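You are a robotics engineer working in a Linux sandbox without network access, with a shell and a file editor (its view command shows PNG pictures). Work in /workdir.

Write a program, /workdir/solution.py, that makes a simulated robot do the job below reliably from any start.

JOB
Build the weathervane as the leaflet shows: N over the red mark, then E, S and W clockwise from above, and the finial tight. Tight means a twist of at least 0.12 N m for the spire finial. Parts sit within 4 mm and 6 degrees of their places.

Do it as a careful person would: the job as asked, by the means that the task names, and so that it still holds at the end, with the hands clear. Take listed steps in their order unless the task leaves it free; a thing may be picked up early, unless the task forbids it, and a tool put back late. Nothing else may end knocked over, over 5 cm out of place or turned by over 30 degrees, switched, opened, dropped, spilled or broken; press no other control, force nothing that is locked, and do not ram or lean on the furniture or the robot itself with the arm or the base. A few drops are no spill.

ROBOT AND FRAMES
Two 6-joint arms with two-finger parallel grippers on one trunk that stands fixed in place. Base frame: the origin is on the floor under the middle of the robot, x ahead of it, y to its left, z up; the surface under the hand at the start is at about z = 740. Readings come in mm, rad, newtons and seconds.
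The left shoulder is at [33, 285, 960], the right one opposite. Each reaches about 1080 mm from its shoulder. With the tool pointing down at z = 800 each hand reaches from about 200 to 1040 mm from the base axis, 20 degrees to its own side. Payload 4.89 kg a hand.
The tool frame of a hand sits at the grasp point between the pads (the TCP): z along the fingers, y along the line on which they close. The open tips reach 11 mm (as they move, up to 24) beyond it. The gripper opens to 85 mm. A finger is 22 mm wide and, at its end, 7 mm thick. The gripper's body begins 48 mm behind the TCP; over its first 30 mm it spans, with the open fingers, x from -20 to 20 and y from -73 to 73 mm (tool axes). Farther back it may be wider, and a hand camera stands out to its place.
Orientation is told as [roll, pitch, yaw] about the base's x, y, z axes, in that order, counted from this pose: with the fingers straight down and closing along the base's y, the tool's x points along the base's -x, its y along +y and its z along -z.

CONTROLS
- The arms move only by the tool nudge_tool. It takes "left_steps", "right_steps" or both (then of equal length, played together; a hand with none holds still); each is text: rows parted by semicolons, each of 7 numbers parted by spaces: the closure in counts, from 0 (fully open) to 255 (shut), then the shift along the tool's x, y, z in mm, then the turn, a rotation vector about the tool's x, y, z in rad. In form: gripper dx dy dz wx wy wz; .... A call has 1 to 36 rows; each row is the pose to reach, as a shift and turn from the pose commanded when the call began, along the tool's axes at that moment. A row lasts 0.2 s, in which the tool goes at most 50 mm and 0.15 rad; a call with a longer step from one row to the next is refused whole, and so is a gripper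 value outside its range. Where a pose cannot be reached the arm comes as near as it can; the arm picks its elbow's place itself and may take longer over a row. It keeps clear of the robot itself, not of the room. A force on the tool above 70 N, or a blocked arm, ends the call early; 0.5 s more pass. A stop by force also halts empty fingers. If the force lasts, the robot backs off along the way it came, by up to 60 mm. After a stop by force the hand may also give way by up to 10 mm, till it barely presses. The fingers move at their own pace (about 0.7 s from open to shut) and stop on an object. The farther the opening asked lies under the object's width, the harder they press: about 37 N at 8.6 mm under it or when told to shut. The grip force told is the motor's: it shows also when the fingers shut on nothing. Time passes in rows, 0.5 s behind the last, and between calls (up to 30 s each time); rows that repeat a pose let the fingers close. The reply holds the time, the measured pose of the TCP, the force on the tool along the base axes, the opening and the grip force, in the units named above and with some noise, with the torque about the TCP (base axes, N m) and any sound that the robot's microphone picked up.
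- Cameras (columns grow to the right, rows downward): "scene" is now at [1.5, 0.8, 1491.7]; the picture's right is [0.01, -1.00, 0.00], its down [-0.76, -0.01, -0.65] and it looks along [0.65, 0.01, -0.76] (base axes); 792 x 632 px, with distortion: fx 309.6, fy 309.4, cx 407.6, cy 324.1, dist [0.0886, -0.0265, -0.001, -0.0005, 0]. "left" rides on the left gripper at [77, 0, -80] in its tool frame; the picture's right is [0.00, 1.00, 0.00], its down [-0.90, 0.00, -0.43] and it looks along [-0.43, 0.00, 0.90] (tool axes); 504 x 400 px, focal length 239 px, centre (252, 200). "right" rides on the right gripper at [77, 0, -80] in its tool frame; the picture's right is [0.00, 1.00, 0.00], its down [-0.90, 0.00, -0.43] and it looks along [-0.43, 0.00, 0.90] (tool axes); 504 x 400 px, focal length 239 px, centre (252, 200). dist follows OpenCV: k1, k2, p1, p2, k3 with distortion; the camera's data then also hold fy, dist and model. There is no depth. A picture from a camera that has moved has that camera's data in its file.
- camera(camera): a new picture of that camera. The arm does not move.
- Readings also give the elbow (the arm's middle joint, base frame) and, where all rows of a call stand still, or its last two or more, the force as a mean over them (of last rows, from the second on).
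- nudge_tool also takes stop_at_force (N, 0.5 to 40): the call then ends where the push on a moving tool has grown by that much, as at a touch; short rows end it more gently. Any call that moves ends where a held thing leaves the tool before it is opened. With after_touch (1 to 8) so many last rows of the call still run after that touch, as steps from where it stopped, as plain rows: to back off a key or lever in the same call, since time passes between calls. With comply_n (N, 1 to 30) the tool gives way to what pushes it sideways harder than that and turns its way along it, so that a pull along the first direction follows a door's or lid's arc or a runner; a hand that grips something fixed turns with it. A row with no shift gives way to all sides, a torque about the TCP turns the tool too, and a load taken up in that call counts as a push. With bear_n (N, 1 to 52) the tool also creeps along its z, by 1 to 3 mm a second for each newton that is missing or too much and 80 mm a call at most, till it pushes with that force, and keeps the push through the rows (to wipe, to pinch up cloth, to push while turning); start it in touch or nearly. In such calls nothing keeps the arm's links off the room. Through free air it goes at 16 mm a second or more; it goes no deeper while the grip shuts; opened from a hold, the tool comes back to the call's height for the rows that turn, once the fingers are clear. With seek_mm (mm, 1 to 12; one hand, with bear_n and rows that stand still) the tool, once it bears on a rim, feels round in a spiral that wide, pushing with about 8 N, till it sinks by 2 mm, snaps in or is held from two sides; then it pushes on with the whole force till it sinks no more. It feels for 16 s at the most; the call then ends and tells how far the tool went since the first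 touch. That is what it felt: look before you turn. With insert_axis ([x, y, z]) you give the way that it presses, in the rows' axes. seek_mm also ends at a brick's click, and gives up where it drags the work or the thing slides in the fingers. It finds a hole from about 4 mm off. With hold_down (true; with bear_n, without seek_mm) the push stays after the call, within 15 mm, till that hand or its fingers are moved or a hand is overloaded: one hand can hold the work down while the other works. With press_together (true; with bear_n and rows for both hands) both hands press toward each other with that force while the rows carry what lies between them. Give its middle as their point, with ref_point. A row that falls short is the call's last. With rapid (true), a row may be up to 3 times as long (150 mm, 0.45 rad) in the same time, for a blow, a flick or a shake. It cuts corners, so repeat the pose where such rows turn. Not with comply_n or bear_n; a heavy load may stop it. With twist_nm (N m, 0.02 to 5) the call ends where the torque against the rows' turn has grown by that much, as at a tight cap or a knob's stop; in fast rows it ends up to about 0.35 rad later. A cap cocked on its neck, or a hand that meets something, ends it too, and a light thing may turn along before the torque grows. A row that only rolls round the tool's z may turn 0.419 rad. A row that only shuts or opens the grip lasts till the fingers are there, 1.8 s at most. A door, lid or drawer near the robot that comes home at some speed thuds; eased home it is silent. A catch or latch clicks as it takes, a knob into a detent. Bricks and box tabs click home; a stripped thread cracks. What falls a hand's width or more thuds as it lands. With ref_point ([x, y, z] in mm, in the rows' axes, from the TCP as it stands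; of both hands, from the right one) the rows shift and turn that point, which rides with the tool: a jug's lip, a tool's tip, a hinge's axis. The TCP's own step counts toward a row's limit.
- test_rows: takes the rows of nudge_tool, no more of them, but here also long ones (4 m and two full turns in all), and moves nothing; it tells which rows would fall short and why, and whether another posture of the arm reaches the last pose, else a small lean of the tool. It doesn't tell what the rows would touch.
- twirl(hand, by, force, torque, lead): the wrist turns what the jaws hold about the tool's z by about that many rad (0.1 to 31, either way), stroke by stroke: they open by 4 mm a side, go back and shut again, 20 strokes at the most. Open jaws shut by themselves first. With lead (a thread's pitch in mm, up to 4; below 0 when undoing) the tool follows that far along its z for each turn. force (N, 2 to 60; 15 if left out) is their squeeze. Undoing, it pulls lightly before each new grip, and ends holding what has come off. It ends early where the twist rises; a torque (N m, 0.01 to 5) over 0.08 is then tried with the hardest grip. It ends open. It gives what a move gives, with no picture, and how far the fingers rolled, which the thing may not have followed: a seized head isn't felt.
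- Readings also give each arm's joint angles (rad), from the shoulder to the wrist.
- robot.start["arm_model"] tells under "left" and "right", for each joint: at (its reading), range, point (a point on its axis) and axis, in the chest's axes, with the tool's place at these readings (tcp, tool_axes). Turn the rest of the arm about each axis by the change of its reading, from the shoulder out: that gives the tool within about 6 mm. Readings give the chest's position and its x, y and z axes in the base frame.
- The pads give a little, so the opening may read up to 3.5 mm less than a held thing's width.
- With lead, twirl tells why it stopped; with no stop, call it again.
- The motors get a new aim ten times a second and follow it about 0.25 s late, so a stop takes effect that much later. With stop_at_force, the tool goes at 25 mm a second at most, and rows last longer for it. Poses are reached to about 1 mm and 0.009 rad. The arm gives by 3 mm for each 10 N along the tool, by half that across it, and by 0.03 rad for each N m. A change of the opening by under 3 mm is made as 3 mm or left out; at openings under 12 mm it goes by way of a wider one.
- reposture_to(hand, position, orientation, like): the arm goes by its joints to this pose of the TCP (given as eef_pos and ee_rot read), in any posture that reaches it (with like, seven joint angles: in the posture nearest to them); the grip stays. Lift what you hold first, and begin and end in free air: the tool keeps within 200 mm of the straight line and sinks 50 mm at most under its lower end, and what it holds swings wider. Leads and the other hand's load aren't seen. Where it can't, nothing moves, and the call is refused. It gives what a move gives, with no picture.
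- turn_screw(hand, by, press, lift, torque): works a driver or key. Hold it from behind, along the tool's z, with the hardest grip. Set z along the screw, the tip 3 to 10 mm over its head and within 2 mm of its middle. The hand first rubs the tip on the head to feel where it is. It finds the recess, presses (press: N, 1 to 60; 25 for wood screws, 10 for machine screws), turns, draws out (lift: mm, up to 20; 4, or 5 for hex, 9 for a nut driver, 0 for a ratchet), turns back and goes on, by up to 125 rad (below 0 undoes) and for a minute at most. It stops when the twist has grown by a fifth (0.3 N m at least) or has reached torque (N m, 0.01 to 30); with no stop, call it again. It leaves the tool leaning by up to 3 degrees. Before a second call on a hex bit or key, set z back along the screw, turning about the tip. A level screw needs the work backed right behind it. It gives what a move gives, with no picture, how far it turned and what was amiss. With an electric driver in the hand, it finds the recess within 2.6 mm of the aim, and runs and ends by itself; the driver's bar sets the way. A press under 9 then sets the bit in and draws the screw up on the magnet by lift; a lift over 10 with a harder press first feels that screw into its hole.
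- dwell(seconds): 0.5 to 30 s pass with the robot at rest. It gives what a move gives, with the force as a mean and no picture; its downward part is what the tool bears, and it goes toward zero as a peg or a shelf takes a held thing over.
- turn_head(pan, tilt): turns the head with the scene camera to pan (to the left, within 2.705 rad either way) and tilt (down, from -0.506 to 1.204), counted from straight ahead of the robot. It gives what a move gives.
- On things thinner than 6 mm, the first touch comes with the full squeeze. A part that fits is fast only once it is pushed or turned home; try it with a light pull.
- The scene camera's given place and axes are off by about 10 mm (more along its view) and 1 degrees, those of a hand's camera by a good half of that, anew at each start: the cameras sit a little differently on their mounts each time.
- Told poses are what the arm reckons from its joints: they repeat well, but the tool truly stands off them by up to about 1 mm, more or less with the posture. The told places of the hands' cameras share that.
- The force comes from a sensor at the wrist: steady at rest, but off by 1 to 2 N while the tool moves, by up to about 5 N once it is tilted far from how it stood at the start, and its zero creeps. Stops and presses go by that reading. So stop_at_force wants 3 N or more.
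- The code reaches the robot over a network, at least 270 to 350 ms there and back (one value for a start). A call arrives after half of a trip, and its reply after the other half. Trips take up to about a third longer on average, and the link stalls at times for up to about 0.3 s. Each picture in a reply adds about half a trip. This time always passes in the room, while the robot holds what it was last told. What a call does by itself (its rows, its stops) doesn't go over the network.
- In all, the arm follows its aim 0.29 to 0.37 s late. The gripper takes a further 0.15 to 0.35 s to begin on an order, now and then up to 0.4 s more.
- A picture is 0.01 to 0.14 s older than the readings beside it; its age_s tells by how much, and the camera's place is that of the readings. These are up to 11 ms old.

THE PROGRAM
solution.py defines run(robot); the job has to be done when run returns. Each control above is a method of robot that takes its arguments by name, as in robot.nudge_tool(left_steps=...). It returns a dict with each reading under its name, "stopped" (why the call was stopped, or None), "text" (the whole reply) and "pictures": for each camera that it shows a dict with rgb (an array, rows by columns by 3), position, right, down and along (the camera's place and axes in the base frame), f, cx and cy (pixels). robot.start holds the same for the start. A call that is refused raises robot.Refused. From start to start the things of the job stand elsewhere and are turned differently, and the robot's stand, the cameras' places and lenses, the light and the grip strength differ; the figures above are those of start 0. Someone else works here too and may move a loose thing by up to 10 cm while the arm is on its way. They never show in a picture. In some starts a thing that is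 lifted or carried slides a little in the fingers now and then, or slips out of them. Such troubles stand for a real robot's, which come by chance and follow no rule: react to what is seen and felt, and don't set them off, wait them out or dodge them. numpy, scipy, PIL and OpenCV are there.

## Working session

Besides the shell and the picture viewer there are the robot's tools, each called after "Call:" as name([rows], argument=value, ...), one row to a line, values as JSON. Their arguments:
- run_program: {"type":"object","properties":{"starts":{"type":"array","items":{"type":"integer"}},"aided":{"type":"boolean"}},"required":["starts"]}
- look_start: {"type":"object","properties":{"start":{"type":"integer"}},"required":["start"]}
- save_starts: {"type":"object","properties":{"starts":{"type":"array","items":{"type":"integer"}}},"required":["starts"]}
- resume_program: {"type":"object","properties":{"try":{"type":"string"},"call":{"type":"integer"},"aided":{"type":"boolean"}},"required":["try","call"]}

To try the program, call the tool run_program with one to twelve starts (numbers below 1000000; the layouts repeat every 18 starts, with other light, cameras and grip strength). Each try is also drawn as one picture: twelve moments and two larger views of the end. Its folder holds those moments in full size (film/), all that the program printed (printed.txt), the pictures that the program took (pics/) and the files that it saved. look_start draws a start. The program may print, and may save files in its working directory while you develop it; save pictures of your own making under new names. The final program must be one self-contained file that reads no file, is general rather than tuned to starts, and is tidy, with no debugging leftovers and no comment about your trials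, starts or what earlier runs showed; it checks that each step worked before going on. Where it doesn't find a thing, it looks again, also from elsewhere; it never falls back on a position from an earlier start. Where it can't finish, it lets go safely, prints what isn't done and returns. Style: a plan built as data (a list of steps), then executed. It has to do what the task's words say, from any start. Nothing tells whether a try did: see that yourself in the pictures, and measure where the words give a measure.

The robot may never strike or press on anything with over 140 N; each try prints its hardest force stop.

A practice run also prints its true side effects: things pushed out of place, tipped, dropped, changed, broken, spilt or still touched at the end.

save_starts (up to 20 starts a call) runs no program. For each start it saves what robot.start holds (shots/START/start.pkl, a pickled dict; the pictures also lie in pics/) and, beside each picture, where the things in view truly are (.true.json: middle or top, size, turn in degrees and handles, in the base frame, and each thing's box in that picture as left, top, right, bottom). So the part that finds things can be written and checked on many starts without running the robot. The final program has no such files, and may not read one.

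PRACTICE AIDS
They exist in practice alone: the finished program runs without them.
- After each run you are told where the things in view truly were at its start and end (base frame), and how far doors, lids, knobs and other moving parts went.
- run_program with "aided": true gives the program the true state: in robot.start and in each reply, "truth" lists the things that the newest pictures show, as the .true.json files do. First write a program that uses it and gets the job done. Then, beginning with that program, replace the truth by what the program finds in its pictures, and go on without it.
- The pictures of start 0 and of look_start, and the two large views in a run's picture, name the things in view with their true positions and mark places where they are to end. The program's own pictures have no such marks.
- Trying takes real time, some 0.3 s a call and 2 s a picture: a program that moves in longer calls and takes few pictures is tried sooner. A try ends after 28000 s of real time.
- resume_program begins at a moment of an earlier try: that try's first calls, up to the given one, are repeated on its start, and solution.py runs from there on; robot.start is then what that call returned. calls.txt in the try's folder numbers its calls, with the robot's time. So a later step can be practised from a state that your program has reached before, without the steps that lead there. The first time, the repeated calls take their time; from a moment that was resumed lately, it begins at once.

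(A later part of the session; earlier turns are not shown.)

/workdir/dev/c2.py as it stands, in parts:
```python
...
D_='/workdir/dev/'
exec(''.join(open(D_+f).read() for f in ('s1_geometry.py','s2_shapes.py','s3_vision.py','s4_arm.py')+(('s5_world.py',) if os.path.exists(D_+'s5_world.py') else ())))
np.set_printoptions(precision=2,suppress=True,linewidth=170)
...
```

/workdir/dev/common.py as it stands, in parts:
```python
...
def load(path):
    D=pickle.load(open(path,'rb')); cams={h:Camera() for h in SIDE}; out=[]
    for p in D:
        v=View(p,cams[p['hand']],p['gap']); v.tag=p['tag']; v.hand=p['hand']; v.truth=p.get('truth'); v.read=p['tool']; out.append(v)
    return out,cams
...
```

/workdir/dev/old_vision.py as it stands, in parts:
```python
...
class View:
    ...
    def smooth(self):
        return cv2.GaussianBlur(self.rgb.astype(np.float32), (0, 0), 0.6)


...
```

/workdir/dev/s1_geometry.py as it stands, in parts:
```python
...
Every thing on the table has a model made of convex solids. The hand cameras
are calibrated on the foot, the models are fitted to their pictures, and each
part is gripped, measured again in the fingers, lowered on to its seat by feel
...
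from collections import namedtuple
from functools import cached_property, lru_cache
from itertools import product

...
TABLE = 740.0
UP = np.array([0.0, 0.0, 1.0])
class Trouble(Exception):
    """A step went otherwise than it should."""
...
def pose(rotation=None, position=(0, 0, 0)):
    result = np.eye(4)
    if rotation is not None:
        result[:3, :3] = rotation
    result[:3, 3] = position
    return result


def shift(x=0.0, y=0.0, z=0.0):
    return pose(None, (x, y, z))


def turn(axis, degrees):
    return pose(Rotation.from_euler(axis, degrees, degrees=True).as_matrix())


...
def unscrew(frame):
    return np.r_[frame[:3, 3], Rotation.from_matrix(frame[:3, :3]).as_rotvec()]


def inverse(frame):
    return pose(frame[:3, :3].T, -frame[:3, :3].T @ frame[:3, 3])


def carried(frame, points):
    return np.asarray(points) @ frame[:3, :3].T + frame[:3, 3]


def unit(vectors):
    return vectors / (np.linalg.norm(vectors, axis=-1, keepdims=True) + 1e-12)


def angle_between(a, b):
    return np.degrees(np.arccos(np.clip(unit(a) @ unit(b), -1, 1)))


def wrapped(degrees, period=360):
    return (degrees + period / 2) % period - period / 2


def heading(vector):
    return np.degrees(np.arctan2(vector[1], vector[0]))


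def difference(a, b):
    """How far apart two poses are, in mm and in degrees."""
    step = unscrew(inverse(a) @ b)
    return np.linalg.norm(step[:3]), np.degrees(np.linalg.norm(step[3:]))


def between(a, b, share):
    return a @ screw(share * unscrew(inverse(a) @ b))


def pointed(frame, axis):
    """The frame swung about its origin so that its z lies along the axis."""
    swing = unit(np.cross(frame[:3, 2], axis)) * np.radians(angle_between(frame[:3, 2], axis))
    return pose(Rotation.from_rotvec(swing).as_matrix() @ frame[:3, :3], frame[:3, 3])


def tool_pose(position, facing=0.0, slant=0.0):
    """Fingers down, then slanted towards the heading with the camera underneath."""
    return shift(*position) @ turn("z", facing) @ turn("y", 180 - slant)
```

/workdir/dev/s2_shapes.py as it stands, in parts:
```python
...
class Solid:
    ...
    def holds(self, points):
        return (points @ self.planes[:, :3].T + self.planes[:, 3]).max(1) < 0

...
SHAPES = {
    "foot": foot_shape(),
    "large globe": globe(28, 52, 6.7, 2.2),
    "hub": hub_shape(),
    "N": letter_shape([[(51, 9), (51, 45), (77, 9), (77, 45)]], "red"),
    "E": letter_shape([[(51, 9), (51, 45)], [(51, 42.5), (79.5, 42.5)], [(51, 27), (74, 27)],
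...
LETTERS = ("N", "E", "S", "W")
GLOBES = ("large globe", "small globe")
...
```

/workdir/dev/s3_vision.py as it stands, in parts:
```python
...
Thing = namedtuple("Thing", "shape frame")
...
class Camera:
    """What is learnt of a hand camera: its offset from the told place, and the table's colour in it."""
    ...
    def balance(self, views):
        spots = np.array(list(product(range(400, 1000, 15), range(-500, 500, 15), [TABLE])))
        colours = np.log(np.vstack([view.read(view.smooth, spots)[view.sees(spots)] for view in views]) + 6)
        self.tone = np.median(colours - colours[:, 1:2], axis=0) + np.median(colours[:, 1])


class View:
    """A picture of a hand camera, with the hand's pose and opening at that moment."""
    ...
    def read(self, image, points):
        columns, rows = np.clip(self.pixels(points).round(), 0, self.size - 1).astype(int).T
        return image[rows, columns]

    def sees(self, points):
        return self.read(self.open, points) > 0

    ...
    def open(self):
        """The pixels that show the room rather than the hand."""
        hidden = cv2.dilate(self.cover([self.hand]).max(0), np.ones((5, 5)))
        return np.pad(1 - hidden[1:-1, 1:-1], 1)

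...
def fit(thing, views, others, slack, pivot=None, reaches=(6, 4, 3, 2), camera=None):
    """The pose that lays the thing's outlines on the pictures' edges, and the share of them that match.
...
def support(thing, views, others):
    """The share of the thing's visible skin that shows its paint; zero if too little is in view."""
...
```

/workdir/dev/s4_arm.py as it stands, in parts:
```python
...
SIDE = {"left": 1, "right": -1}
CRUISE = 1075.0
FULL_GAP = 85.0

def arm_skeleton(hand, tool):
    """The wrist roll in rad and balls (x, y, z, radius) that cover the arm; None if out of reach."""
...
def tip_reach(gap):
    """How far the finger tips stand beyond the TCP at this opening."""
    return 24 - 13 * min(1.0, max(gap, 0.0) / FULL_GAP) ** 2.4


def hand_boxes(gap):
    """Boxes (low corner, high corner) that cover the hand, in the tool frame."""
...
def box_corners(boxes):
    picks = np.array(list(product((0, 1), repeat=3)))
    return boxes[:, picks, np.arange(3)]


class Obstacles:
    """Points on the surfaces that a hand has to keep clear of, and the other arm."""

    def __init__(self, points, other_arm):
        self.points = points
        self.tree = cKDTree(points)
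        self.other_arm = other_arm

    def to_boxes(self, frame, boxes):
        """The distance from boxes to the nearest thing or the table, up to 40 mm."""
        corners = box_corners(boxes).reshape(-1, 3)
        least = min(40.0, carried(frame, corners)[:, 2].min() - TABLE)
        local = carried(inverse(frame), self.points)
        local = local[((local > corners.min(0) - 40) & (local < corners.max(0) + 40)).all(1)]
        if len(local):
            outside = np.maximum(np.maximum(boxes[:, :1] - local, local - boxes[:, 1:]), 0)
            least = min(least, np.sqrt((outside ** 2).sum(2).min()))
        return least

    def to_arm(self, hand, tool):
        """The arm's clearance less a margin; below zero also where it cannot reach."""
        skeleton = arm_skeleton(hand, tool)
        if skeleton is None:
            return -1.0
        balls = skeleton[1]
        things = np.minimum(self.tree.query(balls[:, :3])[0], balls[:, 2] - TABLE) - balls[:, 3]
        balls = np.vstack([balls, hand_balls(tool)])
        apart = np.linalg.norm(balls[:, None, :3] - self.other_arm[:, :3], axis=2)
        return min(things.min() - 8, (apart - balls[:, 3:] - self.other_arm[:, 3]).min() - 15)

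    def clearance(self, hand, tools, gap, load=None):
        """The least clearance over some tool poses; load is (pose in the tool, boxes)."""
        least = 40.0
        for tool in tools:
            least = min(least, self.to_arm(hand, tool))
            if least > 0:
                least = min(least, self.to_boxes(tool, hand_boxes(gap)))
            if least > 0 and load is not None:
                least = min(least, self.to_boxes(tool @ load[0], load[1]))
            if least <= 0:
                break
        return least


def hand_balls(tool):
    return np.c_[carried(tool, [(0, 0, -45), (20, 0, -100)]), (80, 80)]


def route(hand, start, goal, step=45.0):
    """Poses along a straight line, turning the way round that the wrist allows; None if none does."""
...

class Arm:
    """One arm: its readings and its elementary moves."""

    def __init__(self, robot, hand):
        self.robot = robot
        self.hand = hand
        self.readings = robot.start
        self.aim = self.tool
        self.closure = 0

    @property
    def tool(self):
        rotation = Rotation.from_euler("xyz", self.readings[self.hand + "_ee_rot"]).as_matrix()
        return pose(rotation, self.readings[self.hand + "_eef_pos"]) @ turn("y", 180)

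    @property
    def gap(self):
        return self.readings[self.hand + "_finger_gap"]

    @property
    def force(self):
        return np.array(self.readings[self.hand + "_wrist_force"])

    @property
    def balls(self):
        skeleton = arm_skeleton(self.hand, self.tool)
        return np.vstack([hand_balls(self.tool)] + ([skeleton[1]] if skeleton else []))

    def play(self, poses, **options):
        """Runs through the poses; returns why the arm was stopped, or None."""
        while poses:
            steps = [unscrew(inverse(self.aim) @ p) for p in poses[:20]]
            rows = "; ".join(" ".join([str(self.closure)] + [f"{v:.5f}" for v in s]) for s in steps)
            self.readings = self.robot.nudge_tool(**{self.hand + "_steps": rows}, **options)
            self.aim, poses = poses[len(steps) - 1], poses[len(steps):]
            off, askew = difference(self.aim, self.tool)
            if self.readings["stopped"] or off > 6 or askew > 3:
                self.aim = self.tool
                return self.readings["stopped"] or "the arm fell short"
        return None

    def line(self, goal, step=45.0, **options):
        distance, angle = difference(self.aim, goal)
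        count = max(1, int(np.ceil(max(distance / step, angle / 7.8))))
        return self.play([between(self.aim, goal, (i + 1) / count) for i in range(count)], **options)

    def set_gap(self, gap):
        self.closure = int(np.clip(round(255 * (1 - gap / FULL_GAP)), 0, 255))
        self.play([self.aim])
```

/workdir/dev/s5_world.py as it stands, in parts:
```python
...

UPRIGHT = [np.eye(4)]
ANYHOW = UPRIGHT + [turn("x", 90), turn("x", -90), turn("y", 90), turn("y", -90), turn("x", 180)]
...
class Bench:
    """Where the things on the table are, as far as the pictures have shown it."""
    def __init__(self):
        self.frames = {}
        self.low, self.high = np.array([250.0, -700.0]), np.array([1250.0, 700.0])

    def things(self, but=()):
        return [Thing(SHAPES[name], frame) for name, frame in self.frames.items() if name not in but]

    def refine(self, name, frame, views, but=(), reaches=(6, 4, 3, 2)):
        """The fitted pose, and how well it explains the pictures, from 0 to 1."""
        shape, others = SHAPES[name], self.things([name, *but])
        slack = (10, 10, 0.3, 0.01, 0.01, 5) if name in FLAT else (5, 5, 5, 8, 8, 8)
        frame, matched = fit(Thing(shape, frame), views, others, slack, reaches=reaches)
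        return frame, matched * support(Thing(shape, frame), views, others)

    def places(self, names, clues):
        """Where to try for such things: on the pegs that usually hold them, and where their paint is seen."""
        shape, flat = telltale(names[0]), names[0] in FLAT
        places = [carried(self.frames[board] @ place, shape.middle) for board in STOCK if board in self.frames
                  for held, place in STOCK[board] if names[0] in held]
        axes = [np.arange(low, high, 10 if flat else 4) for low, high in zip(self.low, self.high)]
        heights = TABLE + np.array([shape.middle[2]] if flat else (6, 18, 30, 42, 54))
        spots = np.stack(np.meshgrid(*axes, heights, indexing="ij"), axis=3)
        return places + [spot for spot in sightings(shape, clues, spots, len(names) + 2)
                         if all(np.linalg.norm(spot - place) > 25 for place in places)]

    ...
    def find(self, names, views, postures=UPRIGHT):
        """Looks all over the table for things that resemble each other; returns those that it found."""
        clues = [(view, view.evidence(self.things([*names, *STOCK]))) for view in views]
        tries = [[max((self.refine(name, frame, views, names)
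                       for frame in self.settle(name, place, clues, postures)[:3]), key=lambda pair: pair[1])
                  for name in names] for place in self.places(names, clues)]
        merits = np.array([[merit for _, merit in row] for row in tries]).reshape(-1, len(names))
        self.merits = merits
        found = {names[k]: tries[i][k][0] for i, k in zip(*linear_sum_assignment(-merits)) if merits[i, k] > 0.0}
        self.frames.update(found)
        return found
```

```bash
cd /workdir/dev
python - <<'E'
s=open('s4_arm.py').read()
a=s.index('class Obstacles:'); b=s.index('def hand_balls')
s=s[:a]+'''class Obstacles:
    """What an arm has to keep clear of: the things, the table, the walls beyond it and the other arm."""

    def __init__(self, things, table, other_arm):
        self.points = np.vstack([np.zeros((1, 3))] + [carried(frame, shape.surface) for shape, frame in things])
        self.tree = cKDTree(self.points)
        self.other_arm = other_arm
        self.low, self.high = np.array([-200, table[0, 1] - 150]), table[1] + 25

    def to_boxes(self, frame, boxes):
        """The distance from each box to the nearest thing or the table, up to 25 mm."""
        corners = box_corners(boxes)
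        least = np.minimum(carried(frame, corners)[:, :, 2].min(1) - TABLE, 25)
        low, high = corners.min((0, 1)) - 25, corners.max((0, 1)) + 25
        near = self.tree.query_ball_point(carried(frame, (low + high) / 2), np.linalg.norm(high - low) / 2)
        local = carried(inverse(frame), self.points[near])
        local = local[((local > low) & (local < high)).all(1)]
        if len(local):
            outside = np.maximum(np.maximum(boxes[:, :1] - local, local - boxes[:, 1:]), 0)
            least = np.minimum(least, np.sqrt((outside ** 2).sum(2).min(1)))
        return least

    def to_arm(self, hand, tool):
        """The arm's clearance less a margin; below zero also where it cannot reach."""
        skeleton = arm_skeleton(hand, tool)
        if skeleton is None:
            return -1.0
        balls = skeleton[1]
        things = np.minimum(self.tree.query(balls[:, :3], distance_upper_bound=120)[0], balls[:, 2] - TABLE)
        things = (things - balls[:, 3]).min()
        balls = np.vstack([balls, hand_balls(tool)])
        walls = (np.minimum(balls[:, :2] - self.low, self.high - balls[:, :2]) - balls[:, 3:]).min()
        trunk = (np.linalg.norm(balls[-15:, :2], axis=1) - balls[-15:, 3]).min() - 170
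        apart = np.linalg.norm(balls[:, None, :3] - self.other_arm[:, :3], axis=2)
        return min(things - 8, walls, trunk, (apart - balls[:, 3:] - self.other_arm[:, 3]).min() - 15)

    def clearances(self, hand, tools, gap, load=None):
        """The least clearances of the arm, the hand's boxes and the load's over some tool poses."""
        least = 25.0
        for tool in tools:
            arm = self.to_arm(hand, tool)
            if arm <= 0:
                return np.zeros(1)
            carrying = self.to_boxes(tool @ load.frame, load.shape.boxes) if load else []
            least = np.minimum(least, np.r_[arm, self.to_boxes(tool, hand_boxes(gap)), carrying])
            if least.min() <= 0:
                break
        return least

    def way(self, hand, start, goal, gap, load):
        """The shortest of some ways between two poses that is clear, as a list of poses; or None."""
        def raised(tool, height):
            return shift(z=max(0, height - tool[2, 3])) @ tool

        heights = (0, 880, 950, 1020, 1080, 1160)
        waypoints = [pose(tool[:3, :3], (600, 150 * SIDE[hand], 1100)) for tool in (start, goal)]
        waypoints.append(tool_pose((600, 150 * SIDE[hand], 1100)))
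        stops = [start, goal, *waypoints] + [raised(tool, h) for tool in (start, goal) for h in heights]
        margins = [np.minimum(self.clearances(hand, [tool], gap, load) - 1, 15) for tool in (start, goal)]

        @lru_cache(maxsize=None)
        def leg(a, b):
            poses = route(hand, stops[a], stops[b], 15)
            ends = [margin for end, margin in enumerate(margins) if end in (a, b)]
            needed = reduce(np.minimum, ends, 15)
            if poses and (self.clearances(hand, poses, gap, load) > np.maximum(needed, 0)).all():
                poses = route(hand, stops[a], stops[b])
                return poses + poses[-1:]
            return None

        def length(chain):
            return sum(difference(stops[a], stops[b])[0] + 20 for a, b in zip(chain, chain[1:]))

        ups, downs = ([[]] + [[first + k] for k, h in enumerate(heights) if h > tool[2, 3] + 10]
                      for first, tool in ((5, start), (5 + len(heights), goal)))
        chains = [[0, *up, *across, *down, 1] for up, across, down in product(ups, ([], [2], [3], [4]), downs)]
        for chain in sorted(chains, key=length):
            if all(leg(a, b) for a, b in zip(chain, chain[1:])):
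                return [p for a, b in zip(chain, chain[1:]) for p in leg(a, b)]
        return None


'''+s[b:]
a=s.index('class Arm:')
s=s[:a]+'''class Arm:
    """One arm: its readings, its camera, what it holds, and its elementary moves."""

    def __init__(self, robot, hand):
        self.robot = robot
        self.hand = hand
        self.readings = robot.start
        self.aim = self.tool
        self.closure = 0
        self.camera = Camera()
        self.load = None

    @property
    def tool(self):
        rotation = Rotation.from_euler("xyz", self.readings[self.hand + "_ee_rot"]).as_matrix()
        return pose(rotation, self.readings[self.hand + "_eef_pos"]) @ turn("y", 180)

    @property
    def gap(self):
        return self.readings[self.hand + "_finger_gap"]

    @property
    def force(self):
        return np.array(self.readings[self.hand + "_wrist_force"])

    @property
    def balls(self):
        skeleton = arm_skeleton(self.hand, self.tool)
        return np.vstack([hand_balls(self.tool)] + ([skeleton[1]] if skeleton else []))

    def play(self, poses, **options):
        """Runs through the poses; returns why the arm was stopped, or None."""
        while poses:
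            steps = [unscrew(inverse(self.aim) @ p) for p in poses[:20]]
            rows = "; ".join(" ".join([str(self.closure)] + [f"{v:.5f}" for v in s]) for s in steps)
            self.readings = self.robot.nudge_tool(**{self.hand + "_steps": rows}, **options)
            self.aim, poses = poses[len(steps) - 1], poses[len(steps):]
            off, askew = difference(self.aim, self.tool)
            if self.readings["stopped"] or off > 8 or askew > 3:
                note(self.hand, "stop", self.readings["text"][-700:] if VERBOSE else self.readings["stopped"], unscrew(inverse(self.aim) @ self.tool)[:3], self.force)  # dev
                self.aim = self.tool
                return self.readings["stopped"] or "the arm fell short"
            if not options and not poses:
                self.aim = between(self.aim, self.tool, 0.25)
        return None

    def line(self, goal, step=30.0, **options):
        distance, angle = difference(self.aim, goal)
        count = max(1, int(np.ceil(max(distance / step, angle / 7.8))))
        return self.play([between(self.aim, goal, (i + 1) / count) for i in range(count)] + [goal], **options)

    def rest(self):
        """The force on the tool, as a mean at a standstill."""
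        self.readings = self.robot.dwell(seconds=0.5)
        return self.force

    def set_gap(self, gap):
        self.closure = int(np.clip(round(255 * (1 - gap / FULL_GAP)), 0, 255))
        self.play([self.aim])

    def view(self):
        picture = self.robot.camera(camera=self.hand)
        keep(self, picture)  # dev
        return View(picture["pictures"][self.hand], self.camera, self.tool[:3, 3], self.gap)


'''
s=s.replace('CRUISE = 1075.0\n','')
open('s4_arm.py','w').write(s)
s=open('s1_geometry.py').read()
s=s.replace('cached_property, lru_cache','cached_property, lru_cache, reduce')
open('s1_geometry.py','w').write(s)

s=open('s5_world.py').read()
s=s.replace('''        self.low, self.high = np.array([250.0, -700.0]), np.array([1250.0, 700.0])
''','''        self.table = np.array([[250.0, -540.0], [1030.0, 540.0]])

    def find_edges(self, views):
        """Moves the bounds of the table top, which begin at a safe guess, to where its colour ends."""
        for end, axis, lines in ((1, 0, range(950, 1400, 4)), (1, 1, range(480, 850, 4)),
                                 (0, 0, range(100, 500, 4)), (0, 1, range(-900, -450, 4))):
            along = range(400, 1000, 10) if axis else range(-300, 500, 10)
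            spots = np.array(list(product(lines, along, [TABLE])))[:, [axis, 1 - axis, 2]]
            outward = np.eye(3)[axis] * (12 if end else -12)
            steps, counts = np.zeros((2, len(spots)))
            for view in views:
                r, light, b = np.moveaxis(np.log(cv2.blur(view.smooth, (3, 3)) + 6) - view.camera.tone, 2, 0)
                table = np.exp(-((r - b) / 0.08) ** 2 - (light / 0.6) ** 2)
                seen = view.sees(spots - outward) & view.sees(spots + outward)
                steps += seen * (view.read(table, spots - outward) - view.read(table, spots + outward))
                counts += seen
            contrast = steps.reshape(len(lines), -1).sum(1) / (counts.reshape(len(lines), -1).sum(1) + 10)
            if contrast.max() > 0.2:
                self.table[end, axis] = lines[contrast.argmax()]
''')
s=s.replace('zip(self.low, self.high)','self.table.T')
s=s.replace('''        frame, matched = fit(Thing(shape, frame), views, others, slack, reaches=reaches)
        return frame, matched * support(Thing(shape, frame), views, others)
''','''        reaches = (24, 16, 12, 8, 5, 3, 2) if name == "leaflet" else (6, 4, 3, 2)
        frame, matched = fit(Thing(shape, frame), views, others, slack, reaches=reaches)
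        if name in GLOBES and frame[2, 2] < 0:
            frame = frame @ shift(*shape.middle) @ turn("x", 180) @ shift(*-shape.middle)
        return frame, matched * support(Thing(shape, frame), views, others)
''').replace(', but=(), reaches=(6, 4, 3, 2)):',', but=()):')
s=s.replace('        self.merits = merits\n','').replace('merits[i, k] > 0.0}','merits[i, k] > FAIR}')
s=s.replace('UPRIGHT = [','FAIR = 0.3\nUPRIGHT = [')
s=s.replace('''        self.frames.update(found)
''','''        self.frames.update(found)
        note("find", names, merits.max(0) if merits.size else None, [against(n, f) for n, f in found.items()])  # dev
''')
s+='''

def read_letter(frame, views):
    """Which letter the arm at this pose bears; None if no view shows it from the side."""
    view = max(views, key=lambda v: abs(unit(v.frame[:3, 3] - carried(frame, (64, 0, 27))) @ frame[:3, 1]))
    spots = np.array(list(product(range(45, 84), [0], range(12, 48))), float)
    seen = view.sees(carried(frame, spots))
    if abs(unit(view.frame[:3, 3] - carried(frame, (64, 0, 27))) @ frame[:3, 1]) < 0.4 or seen.mean() < 0.8:
        return None
    drawn = {name: np.any([solid.holds(spots) for solid in SHAPES[name].solids], axis=0) for name in LETTERS}
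    likeness = {name: max(np.corrcoef(drawn[name][seen], -np.log(6 + view.read(
        view.smooth[:, :, 1], carried(frame, spots[seen] + (dx, 0, dz)))))[0, 1]
        for dx, dz in product(range(-2, 3), range(-3, 4))) for name in LETTERS}
    note("letter", {k: round(v, 2) for k, v in likeness.items()})  # dev
    return max(likeness, key=likeness.get) if max(likeness.values()) > 0.45 else None


'''
open('s5_world.py','w').write(s)
E
cat > s0_dev.py <<'E'

import pickle, time
np.set_printoptions(precision=1, suppress=True, linewidth=200)
VERBOSE = False
TRUTH = {}
LOG = []
SHOTS = []
NAMES={'foot':'weathervane foot','large globe':'large globe','hub':'compass hub','small globe':'small globe','ring':'nylon bearing ring','arrow':'wind arrow','N':'north arm','E':'east arm','S':'south arm','W':'west arm','finial':'spire finial','globe board':'globe board','letter board':'letter board','leaflet':'weathervane leaflet'}
def note(*a):
    t = ' '.join('%.2f' % x if isinstance(x, (float, np.floating)) else str(x) for x in a)
    LOG.append(t)
    with open('log.txt', 'a') as f: f.write('[%d] %s\n' % (len(SHOTS) - 1, t))
def keep(arm, reply):
    TRUTH.update({t['name']: t for t in reply.get('truth') or []})
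    p = dict(reply['pictures'][arm.hand]); p.update(hand=arm.hand, tool=arm.tool, gap=arm.gap, tag='', truth=dict(TRUTH), correction=arm.camera.correction, tone=arm.camera.tone, load=arm.load and arm.load.frame, frames=dict(DEV['bench'].frames) if 'bench' in DEV else {})
    p['rgb'] = None
    SHOTS.append(p)
    with open('shots.pkl', 'ab') as f: pickle.dump(p, f)
DEV = {}
def against(n, f):
    t = TRUTH.get(NAMES[n])
    if not t: return '%s@%s' % (n, f[:3, 3])
    P = SHAPES[n].points; c = (P.min(0) + P.max(0)) / 2
    return '%s d%s tilt %.0f/%d yaw %.1f' % (n, carried(f, c) - t['centre'], angle_between(f[:3, 2], UP), t['tilt'], wrapped(heading(f[:3, 0]) - t['yaw'], 90 if n == 'hub' else 360) if n not in GLOBES + ('ring', 'finial') else 0)

E
cat > build.py <<'E'
import sys,glob,re
final='final' in sys.argv
fs=sorted(glob.glob('/workdir/dev/s[1-9]_*.py'))
parts=[open(f).read().strip('\n') for f in fs]
if not final: parts.insert(1,open('/workdir/dev/s0_dev.py').read())
s='\n\n\n'.join(parts)+'\n'
if final: s=''.join(l for l in s.splitlines(True) if not l.rstrip().endswith('# dev'))
for a in sys.argv[1:]:
    if a.endswith('.py'): s+='\n\n'+open(a).read()
open('/workdir/solution.py','w').write(s); compile(s,'solution.py','exec'); print(len(s.splitlines()),'lines')
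E
ls /workdir/runs/008_start19 /workdir/runs/008_start19/pics | head -30; head -5 /workdir/runs/008_start19/calls.txt
```

```text
/workdir/runs/008_start19:
calls.txt
data.pkl
film
film.png
pics
printed.txt
scene.pkl
solution.py

/workdir/runs/008_start19/pics:
000_left.json
000_left.png
000_right.json
000_right.png
000_scene.json
000_scene.png
003_scene.json
003_scene.png
005_left.json
005_left.png
008_left.json
008_left.png
010_left.json
010_left.png
013_left.json
013_left.png
015_left.json
015_left.png
019_left.json
1 2.4 s nudge_tool
2 3.9 s turn_head
3 4.2 s camera
4 6.7 s nudge_tool
5 7.0 s camera
```

```bash
cd /workdir/dev; python - <<'E'
s=open('s4_arm.py').read()
a=s.index('    def clearances('); b=s.index('        def length(chain)')
s=s[:a]+'''    def clearances(self, hand, tool, gap, load=None):
        """The clearances of the arm, of each of the hand's boxes and of the load's."""
        arm = self.to_arm(hand, tool)
        if arm == -np.inf:
            return np.array([arm])
        carrying = self.to_boxes(tool @ load.frame, load.shape.boxes) if load else []
        return np.r_[arm, self.to_boxes(tool, hand_boxes(gap)), carrying]

    def tightness(self, hand, tools, gap):
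        """A cost that grows as the hand passes closer to things; infinite where it is too close."""
        least = 25.0
        for tool in tools:
            least = np.minimum(least, self.clearances(hand, tool, gap))
            if least.min() < 1:
                return np.inf
        return np.sum(20 / least - 0.8)

    def way(self, hand, start, goal, gap, load):
        """The shortest of some ways between two poses that is clear, as a list of poses; or None."""
        def raised(tool, height):
            return shift(z=max(0, height - tool[2, 3])) @ tool

        heights = (880, 950, 1020, 1090, 1160)
        waypoints = [pose(tool[:3, :3], (600, 150 * SIDE[hand], 1100)) for tool in (start, goal, tool_pose(UP))]
        stops = [start, goal, *waypoints] + [raised(tool, h) for tool in (start, goal) for h in heights]
        margins = [self.clearances(hand, tool, gap, load) - 1 for tool in (start, goal)]

        def clear(tool):
            """Near its ends a way may be as tight as they are."""
            eased = [margin + 0.1 * np.dot(difference(end, tool), (1, 2)) for end, margin in zip(stops, margins)]
            return (self.clearances(hand, tool, gap, load) > np.minimum(np.minimum(*eased), 15)).all()

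        @lru_cache(maxsize=None)
        def leg(a, b):
            poses = route(hand, stops[a], stops[b], 15)
            if poses and all(map(clear, poses)):
                poses = route(hand, stops[a], stops[b])
                return poses and poses + poses[-1:]
            return None

'''+s[b:]
s=s.replace('''    def __init__(self, things, table, other_arm):
''','''    def __init__(self, things, table, floor, other_arm):
        self.floor = floor
''').replace('.min(1) - TABLE, 25)','.min(1) - self.floor, 25)').replace('balls[:, 2] - TABLE)','balls[:, 2] - self.floor)').replace('            return -1.0\n','            return -np.inf\n')
s=s.replace('"""The arm\'s clearance less a margin; below zero also where it cannot reach."""','"""The arm\'s clearance less a margin; minus infinity where it cannot reach."""')
open('s4_arm.py','w').write(s)
E
cat > s6_grips.py <<'E'
# ---------------------------------------------------------------- grips

Grip = namedtuple("Grip", "cost tool width")
AROUND = range(0, 360, 15)
QUARTERS = range(0, 360, 90)


def pinch(cost, point, facing, slant, width, floor):
    """A grip on a point of an upright part, drawn back till the finger tips stand at the floor's height."""
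    lean = np.radians(slant)
    lowest = point[2] - tip_reach(width) * np.cos(lean) - 11 * abs(np.sin(lean))
    return Grip(cost, tool_pose(point, facing, slant) @ shift(z=-max(0, floor - lowest) / np.cos(lean)), width)


@lru_cache(maxsize=None)
def grips(name):
    """The tool poses in which a part can be held, in its own frame."""
    if name in GLOBES:
        width = 2 * SHAPES[name].points[:, 0].max()
        return [Grip(abs(slant) / 8, tool_pose(SHAPES[name].middle, facing, slant) @ shift(z=-7), width)
                for facing in AROUND for slant in (0, 20, 30, 37, 44, 52, 65, 80)]
    if name == "hub":
        return [pinch(slant / 8 + floor, (0, 0, 14), facing, slant, 77, floor)
                for facing in QUARTERS for slant in (0, 20, 35, 42, 50) for floor in (3, 6, 9)]
    if name in LETTERS:
        return [pinch(abs(slant) / 3, (12, 0, 6), facing, slant, 12, 2.2) for facing in (0, 180) for slant in (0, 15)]
    if name == "arrow":
        return [pinch(abs(slant) / 3, (0, 0, 22), facing, slant, 17, 9) for facing in (0, 180) for slant in (0, 15)]
    if name == "ring":
        return [pinch(abs(slant) / 3, (0, 0, 6), facing, slant, 22, 1.8) for facing in AROUND for slant in (0, 15)]
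    return [pinch(0, (0, 0, 6), facing, 0, 23, 3) for facing in AROUND]


def opening(width):
    return min(FULL_GAP, width + 12)


def awkwardness(hand, tool):
    """A cost for a pose that turns the wrist far or lies across the other arm's side."""
    skeleton = arm_skeleton(hand, tool)
    if skeleton is None:
        return np.inf
    return skeleton[0] ** 2 + max(0, -SIDE[hand] * tool[1, 3]) / 25


def view_pose(target, distance, facing, slant):
    """The tool pose that shows the target between the middle of the picture and the side away from the fingers."""
    tool = tool_pose((0, 0, 0), facing, slant)
    dip = np.radians(12 + slant / 4)
    return shift(*(target - carried(tool, MOUNT[:3, 3] + distance * np.array([-np.sin(dip), 0, np.cos(dip)])))) @ tool
E
cat > s7_job.py <<'E'
# ---------------------------------------------------------------- the job

Step = namedtuple("Step", "part on place turns entry")
Move = namedtuple("Move", "cost arm grip turn")

PLAN = [
    Step("large globe", "foot", shift(z=50), AROUND, MAST_TOP - 50),
    Step("hub", "foot", shift(z=102), QUARTERS, MAST_TOP - 102),
    *[Step(letter, "foot", turn("z", bearing) @ shift(SOCKET_OUT, 0, 102 + SOCKET_TOP), [0], 20)
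      for letter, bearing in zip(LETTERS, (0, -90, 180, 90))],
    Step("small globe", "foot", shift(z=128), AROUND, MAST_TOP - 128),
    Step("ring", "foot", shift(z=164), AROUND, MAST_TOP - 164),
    Step("arrow", "foot", shift(z=176), [0], MAST_TOP - 176),
    Step("finial", "foot", shift(z=210.4), AROUND, MAST_TOP - 210.4),
]
KINDS = [["arrow"], list(LETTERS), ["hub"], ["large globe"], ["small globe"], ["finial"], ["ring"]]


class Builder:
    def __init__(self, robot):
        self.arms = [Arm(robot, hand) for hand in SIDE]
        self.bench = Bench()
        self.floor = 1030.0
        self.mounted = []
        DEV["bench"] = self.bench  # dev

    # ------------------------------------------------------------ getting about

    def other(self, arm):
        return self.arms[arm is self.arms[0]]

    def obstacles(self, arm, but=()):
        return Obstacles(self.bench.things(but), self.bench.table, self.floor, self.other(arm).balls)

    def travel(self, arm, goals, margin=0):
        """Goes to the first of the goals to which there is a clear way; tells whether there was one."""
        obstacles = self.obstacles(arm)
        free = (goal for goal in goals if obstacles.clearances(arm.hand, goal, arm.gap, arm.load).min() > margin)
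        for goal in islice(free, 4):
            poses = obstacles.way(arm.hand, arm.aim, goal, arm.gap, arm.load)
            if poses:
                stopped = arm.play(poses)
                if stopped:
                    raise Trouble(f"the {arm.hand} arm was stopped on its way: {stopped}")
                return True
        note("no way", arm.hand, goals[0][:3, 3])  # dev
        return False

    def park(self, arm):
        side = SIDE[arm.hand]
        if side * arm.aim[1, 3] < 270 or arm.aim[2, 3] < 1170:
            self.travel(arm, [tool_pose((450, side * y, 1180)) for y in range(460, 270, -20)], 10)

    def look(self, arm, target, distance, facing, slant):
        """A list with a view of the target as nearly from there as the arm can take it; else an empty one."""
        options = sorted(product(range(-180, 180, 20), (1, 0.5, 0), (1, 1.3, 1.7, 2.4)),
                         key=lambda o: abs(o[0]) / 20 + (1 - o[1]) * slant / 10 + (o[2] - 1) * 5)
        goals = [view_pose(target, distance * far, facing + aside, slant * share) for aside, share, far in options]
        return [arm.view()] if self.travel(arm, goals, 15) else []

    # ------------------------------------------------------------ looking round

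    def overview(self):
        """Views of the whole table from above."""
        views = []
        for arm in self.arms:
            self.park(self.other(arm))
            for x, y in ((520, 330), (800, 300), (680, 60)):
                goals = [tool_pose((x - back, SIDE[arm.hand] * (y - back), 1090), 0, -10) for back in (0, 40, 80)]
                if self.travel(arm, goals):
                    views.append(arm.view())
        return views

    def calibrate(self, arm, views):
        """Learns how the arm's camera sits, from views of the foot on several sides; returns those views."""
        self.park(self.other(arm))
        side, foot = SIDE[arm.hand], self.bench.frames["foot"]
        close = []
        for height, *how in ((50, 290, 0, 0), (50, 290, 85 * side, 0), (90, 220, 35 * side, 35),
                             (90, 220, -50 * side, 35), (160, 170, -50 * side, 45), (50, 290, -85 * side, 0)):
            close += self.look(arm, carried(foot, (0, 0, height)), *how)
        own = close + [view for view in views if view.camera is arm.camera]
        foot, matched = fit(Thing(SHAPES["foot"], foot), own, [], (15, 15, 0.5, 0.01, 0.01, 5),
                            reaches=(16, 12, 8, 6, 4, 3, 2, 2), camera=arm.camera)
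        note("calibrate", arm.hand, len(close), matched, unscrew(arm.camera.correction) * [1, 1, 1, 57, 57, 57], against("foot", foot))  # dev
        if matched < 0.5:
            raise Trouble(f"the {arm.hand} camera's pictures of the foot do not agree")
        self.bench.frames["foot"] = foot
        return close

    def survey(self):
        """Finds the table's edges and everything on it."""
        views = self.overview()
        for arm in self.arms:
            arm.camera.balance([view for view in views if view.camera is arm.camera])
        self.bench.find_edges(views)
        note("table", self.bench.table.ravel())  # dev
        for name in ("foot", "leaflet"):
            if not self.bench.find([name], views):
                raise Trouble(f"the {name} was not found")
        self.floor = 830.0
        for arm in self.arms[::-1]:
            views += self.calibrate(arm, views)
        for names in [[name] for name in FLAT[1:]] + KINDS:
            self.bench.find(names, views[:6] + views[6::3])
        self.floor = TABLE

    # ------------------------------------------------------------ taking a part

    def seat(self, step, yaw):
        return self.bench.frames[step.on] @ step.place @ turn("z", yaw)

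    def choose(self, step):
        """The arm, grip and turn with which the part is best taken and put in its place."""
        part, best = self.bench.frames[step.part], Move(np.inf, None, None, None)
        for arm in self.arms:
            away = np.array([[0, 0, 0, 0]])
            obstacles = Obstacles(self.bench.things([step.part]), self.bench.table, TABLE, away)
            known = {}

            def putting(grip, yaw):
                tool = self.seat(step, yaw) @ grip.tool
                key = (tool.round(2) + 0).tobytes()
                if key not in known:
                    path = [tool, tool @ shift(z=-25), tool @ shift(z=-50)]
                    path += [shift(z=z) @ tool for z in np.linspace(step.entry + 15, 0, 8, endpoint=False)]
                    known[key] = (awkwardness(arm.hand, tool)
                                  + obstacles.tightness(arm.hand, path, opening(grip.width) - 4))
                return known[key]

            for grip in sorted(grips(step.part), key=lambda g: g.cost + awkwardness(arm.hand, part @ g.tool)):
                tool = part @ grip.tool
                cost = grip.cost + awkwardness(arm.hand, tool)
                if cost >= best.cost:
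                    break
                yaw = min(step.turns, key=lambda y: putting(grip, y))
                cost += putting(grip, yaw)
                if cost < best.cost:
                    path = [tool @ shift(z=-z) for z in (0, 15, 30, 55)] + [shift(z=z) @ tool for z in (20, 45)]
                    cost += obstacles.tightness(arm.hand, path, opening(grip.width))
                    cost += obstacles.tightness(arm.hand, [tool], grip.width) / 2
                    best = min(best, Move(cost, arm, grip, yaw), key=lambda move: move.cost)
        return best

    def update(self, name, views):
        """Fits a thing anew to fresh views."""
        frame, merit = self.bench.refine(name, self.bench.frames[name], views)
        note("update", merit, np.array(difference(frame, self.bench.frames[name])), against(name, frame))  # dev
        if merit < FAIR:
            raise Trouble(f"the {name} is not where it was")
        floors = [level for level in (TABLE, TABLE + 18) if abs(frame[2, 3] - level) < 2]
        if floors and angle_between(frame[:3, 2], UP) < (7 if name in GLOBES else 3):
            middle = SHAPES[name].middle
            frame = pointed(frame @ shift(*middle), UP) @ shift(*-middle)
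            frame[2, 3] = floors[0]
        self.bench.frames[name] = frame

    def take(self, step):
        name = step.part
        frame = self.bench.frames[name]
        arm = self.choose(step).arm or self.arms[frame[1, 3] < 0]
        self.park(self.other(arm))
        arm.set_gap(FULL_GAP)
        target = carried(frame, (35, 0, 15) if name in LETTERS else SHAPES[name].middle)
        across = wrapped(heading(frame[:3, 1]), 180) if name in (*LETTERS, "arrow") else -45 * SIDE[arm.hand]
        views = self.look(arm, target, 160, across, 30)
        views += self.look(arm, target, 160, across - 90 * np.sign(across), 0)
        self.update(name, views)
        if name in LETTERS:
            read_letter(self.bench.frames[name], views)
        move = self.choose(step)
        if move.arm is None:
            raise Trouble(f"there is no grip for the {name}")
        arm, grip = move.arm, move.grip
        note("move", name, arm.hand, move.cost, grip.cost, "slant %.0f" % angle_between(-grip.tool[:3, 2], UP), move.turn)  # dev
        self.park(self.other(arm))
        arm.set_gap(opening(grip.width))
        if not self.travel(arm, [self.bench.frames[name] @ grip.tool @ shift(z=-55)]):
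            raise Trouble(f"there is no way to the {name}")
        self.update(name, views + [arm.view()])
        frame = self.bench.frames[name]
        if arm.line(frame @ grip.tool, stop_at_force=8):
            raise Trouble(f"the fingers met something on their way to the {name}")
        held = inverse(arm.tool) @ frame
        arm.set_gap(0)
        note("gap", arm.gap, unscrew(inverse(arm.aim) @ arm.tool) * [1, 1, 1, 57, 57, 57], arm.force)  # dev
        if abs(arm.gap - grip.width) > 3:
            raise Trouble(f"the fingers did not close on the {name} as they should")
        arm.load = Thing(SHAPES[name], held)
        del self.bench.frames[name]
        if arm.line(shift(z=45) @ arm.aim, 15):
            raise Trouble(f"the {name} did not come up")
        self.measure_load(arm, arm.view())
        return move

    def measure_load(self, arm, view):
        shape, held = arm.load
        pivot = view.tool @ shift(*carried(held, shape.middle))
        frame, matched = fit(Thing(shape, view.tool @ held), [view], [], (1, 0.3, 1, 0.3, 2, 0.3), pivot)
        note("load", matched, support(Thing(shape, frame), [view], []), unscrew(inverse(pivot) @ frame @ inverse(held) @ inverse(view.tool) @ pivot) * [1, 1, 1, 57, 57, 57])  # dev
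        arm.load = Thing(shape, inverse(view.tool) @ frame)

    # ------------------------------------------------------------ putting it on

    def put(self, step, move):
        arm, name = move.arm, step.part

        def above(height):
            return shift(z=height) @ self.seat(step, move.turn) @ inverse(arm.load.frame)

        if not self.travel(arm, [above(step.entry + 15)]):
            raise Trouble(f"there is no way to the place of the {name}")
        view = arm.view()
        self.measure_load(arm, view)
        foot = self.bench.frames["foot"]
        others = self.bench.things(["foot"]) + [Thing(arm.load.shape, view.tool @ arm.load.frame)]
        frame, matched = fit(Thing(SHAPES["foot"], foot), [view], others, (1, 1, 0.1, 0.01, 0.01, 0.3))
        note("foot", matched, (frame - foot)[:3, 3], against("foot", frame))  # dev
        self.bench.frames["foot"] = frame
        arm.line(above(step.entry + 4))
        free = arm.rest()
        offset = np.zeros(3)
        for _ in range(6):
            stopped = arm.line(shift(*offset) @ above(-3), 10, stop_at_force=5)
            push = arm.rest() - free
            short = (arm.tool - above(0))[:3, 3]
            note("lower", stopped, push, short, np.array(arm.readings[arm.hand + "_ft_torque"]) * 100)  # dev
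            if short[2] < 1.5 or name == "finial":
                break
            offset[:2] = short[:2] + 0.15 * push[:2]
            arm.line(shift(*offset) @ above(short[2] + 0.5))
        else:
            raise Trouble(f"the {name} does not go down")
        if name == "finial":
            for _ in range(4):
                arm.readings = arm.robot.twirl(hand=arm.hand, by=15, torque=0.2, lead=1.5)
                note("twirl", arm.readings["text"])  # dev
                if arm.readings["stopped"]:
                    break
            arm.aim = arm.tool
        arm.set_gap(opening(move.grip.width) - 4)
        arm.load = None
        self.bench.frames[name] = self.seat(step, move.turn)
        arm.line(arm.aim @ shift(z=-50))
        self.update(name, [arm.view()])
        self.mounted.append(name)


def run(robot):
    builder = Builder(robot)
    try:
        builder.survey()
        for step in PLAN:
            builder.put(step, builder.take(step))
        for arm in builder.arms:
            builder.park(arm)
    except Trouble as trouble:
        print("Not done:", trouble)
E
sed -i 's/from itertools import product/from itertools import islice, product/' s1_geometry.py; sed -i 's/VERBOSE = False/VERBOSE = True/' s0_dev.py; python build.py
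```

```text
1291 lines
```

Call:
run_program(starts=[5], aided=true)

```text
start 5: the program crashed; ended at 0 s after 0 calls; force stops 0; side effects: none; picture: runs/009_start5/film.png
truly, at the start (base frame, mm): weathervane foot middle [469.0, 27.0, 850.0], turned 13.0 degrees; large globe middle [802.0, 355.0, 766.0], turned 96.0 degrees; compass hub middle [750.0, 62.0, 753.0], turned 136.0 degrees; small globe middle [640.0, 63.0, 758.0], turned -95.0 degrees; nylon bearing ring middle [605.0, 308.0, 774.0], turned -88.0 degrees; wind arrow middle [689.0, 322.0, 793.0], turned -88.0 degrees; north arm middle [636.0, -362.0, 789.0], turned -79.0 degrees; east arm middle [465.0, -267.0, 789.0], turned -79.0 degrees; south arm middle [489.0, -390.0, 789.0], turned -79.0 degrees; west arm middle [613.0, -240.0, 789.0], turned -79.0 degrees; spire finial middle [665.0, -14.0, 762.0], turned 160.0 degrees; letter board middle [550.0, -310.0, 758.0], turned -79.0 degrees; globe board middle [595.0, 300.0, 766.0], turned -88.0 degrees; weathervane leaflet middle [900.0, -260.0, 873.0], turned -102.0 degrees
truly, at the end (base frame, mm): weathervane foot middle [469.0, 27.0, 850.0], turned 13.0 degrees; large globe middle [802.0, 355.0, 766.0], turned 96.0 degrees; compass hub middle [750.0, 62.0, 753.0], turned 136.0 degrees; small globe middle [640.0, 63.0, 758.0], turned -95.0 degrees; nylon bearing ring middle [605.0, 308.0, 774.0], turned -88.0 degrees; wind arrow middle [689.0, 322.0, 793.0], turned -88.0 degrees; north arm middle [636.0, -362.0, 789.0], turned -79.0 degrees; east arm middle [465.0, -267.0, 789.0], turned -79.0 degrees; south arm middle [489.0, -390.0, 789.0], turned -79.0 degrees; west arm middle [613.0, -240.0, 789.0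], turned -79.0 degrees; spire finial middle [665.0, -14.0, 762.0], turned 160.0 degrees; letter board middle [550.0, -310.0, 758.0], turned -79.0 degrees; globe board middle [595.0, 300.0, 766.0], turned -88.0 degrees; weathervane leaflet middle [900.0, -260.0, 873.0], turned -102.0 degrees
Traceback (most recent call last):
  File "solution.py", line 1285, in run
    builder.survey()
    ~~~~~~~~~~~~~~^^
  File "solution.py", line 1128, in survey
    arm.camera.balance([view for view in views if view.camera is arm.camera])
    ~~~~~~~~~~~~~~~~~~^^^^^^^^^^^^^^^^^^^^^^^^^^^^^^^^^^^^^^^^^^^^^^^^^^^^^^^
  File "solution.py", line 369, in balance
    colours = np.log(np.vstack([view.read(view.smooth, spots)[view.sees(spots)] for view in views]) + 6)
                     ~~~~~~~~~^^^^^^^^^^^^^^^^^^^^^^^^^^^^^^^^^^^^^^^^^^^^^^^^^^^^^^^^^^^^^^^^^^^^^
ValueError: need at least one array to concatenate
```

```bash
cd /workdir/dev; cat ../runs/009_start5/log.txt; cat > /tmp/t1.py <<'E'
exec(open('/workdir/solution.py').read())
class R: start=pickle.load(open('/workdir/shots/5/start.pkl','rb'))
b=Builder(R)
for arm in b.arms:
    O=b.obstacles(arm); print(arm.tool[:3,3],O.clearances(arm.hand,arm.tool,85))
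    for p in ((450,SIDE[arm.hand]*300,1180),(450,SIDE[arm.hand]*400,1180),(520,SIDE[arm.hand]*330,1090)): print(p,O.clearances(arm.hand,tool_pose(p),85))
E
cd /tmp; python t1.py; wc -l /workdir/dev/s?_*.py
```

```text
[-1] no way right [ 450. -460. 1180.]
[-1] no way left [ 520.  330. 1090.]
[-1] no way left [ 800.  300. 1090.]
[-1] no way left [ 680.   60. 1090.]
[-1] no way left [ 450.  460. 1180.]
[-1] no way right [ 520. -330. 1090.]
[-1] no way right [ 800. -300. 1090.]
[-1] no way right [ 680.  -60. 1090.]
[ 519.9  209.5 1089.3] [-148.   25.   25.   25.   25.   25.   25.   25.   25.   25.   25.   25.   25.   25.   25.   25.   25.]
(450, 300, 1180) [-148.   25.   25.   25.   25.   25.   25.   25.   25.   25.   25.   25.   25.   25.   25.   25.   25.]
(450, 400, 1180) [-148.   25.   25.   25.   25.   25.   25.   25.   25.   25.   25.   25.   25.   25.   25.   25.   25.]
(520, 330, 1090) [-148.   25.   25.   25.   25.   25.   25.   25.   25.   25.   25.   25.   25.   25.   25.   25.   25.]
[ 568.1 -352.4 1011.9] [-148.    25.    25.    25.    25.    25.    25.   -29.1  -24.1    6.9   12.9   25.   -29.1  -24.1    6.9   12.9   25. ]
(450, -300, 1180) [-148.   25.   25.   25.   25.   25.   25.   25.   25.   25.   25.   25.   25.   25.   25.   25.   25.]
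(450, -400, 1180) [-148.   25.   25.   25.   25.   25.   25.   25.   25.   25.   25.   25.   25.   25.   25.   25.   25.]
(520, -330, 1090) [-148.   25.   25.   25.   25.   25.   25.   25.   25.   25.   25.   25.   25.   25.   25.   25.   25.]
   25 /workdir/dev/s0_dev.py
   98 /workdir/dev/s1_geometry.py
  222 /workdir/dev/s2_shapes.py
  281 /workdir/dev/s3_vision.py
  243 /workdir/dev/s4_arm.py
  107 /workdir/dev/s5_world.py
   50 /workdir/dev/s6_grips.py
  258 /workdir/dev/s7_job.py
 1284 total
```

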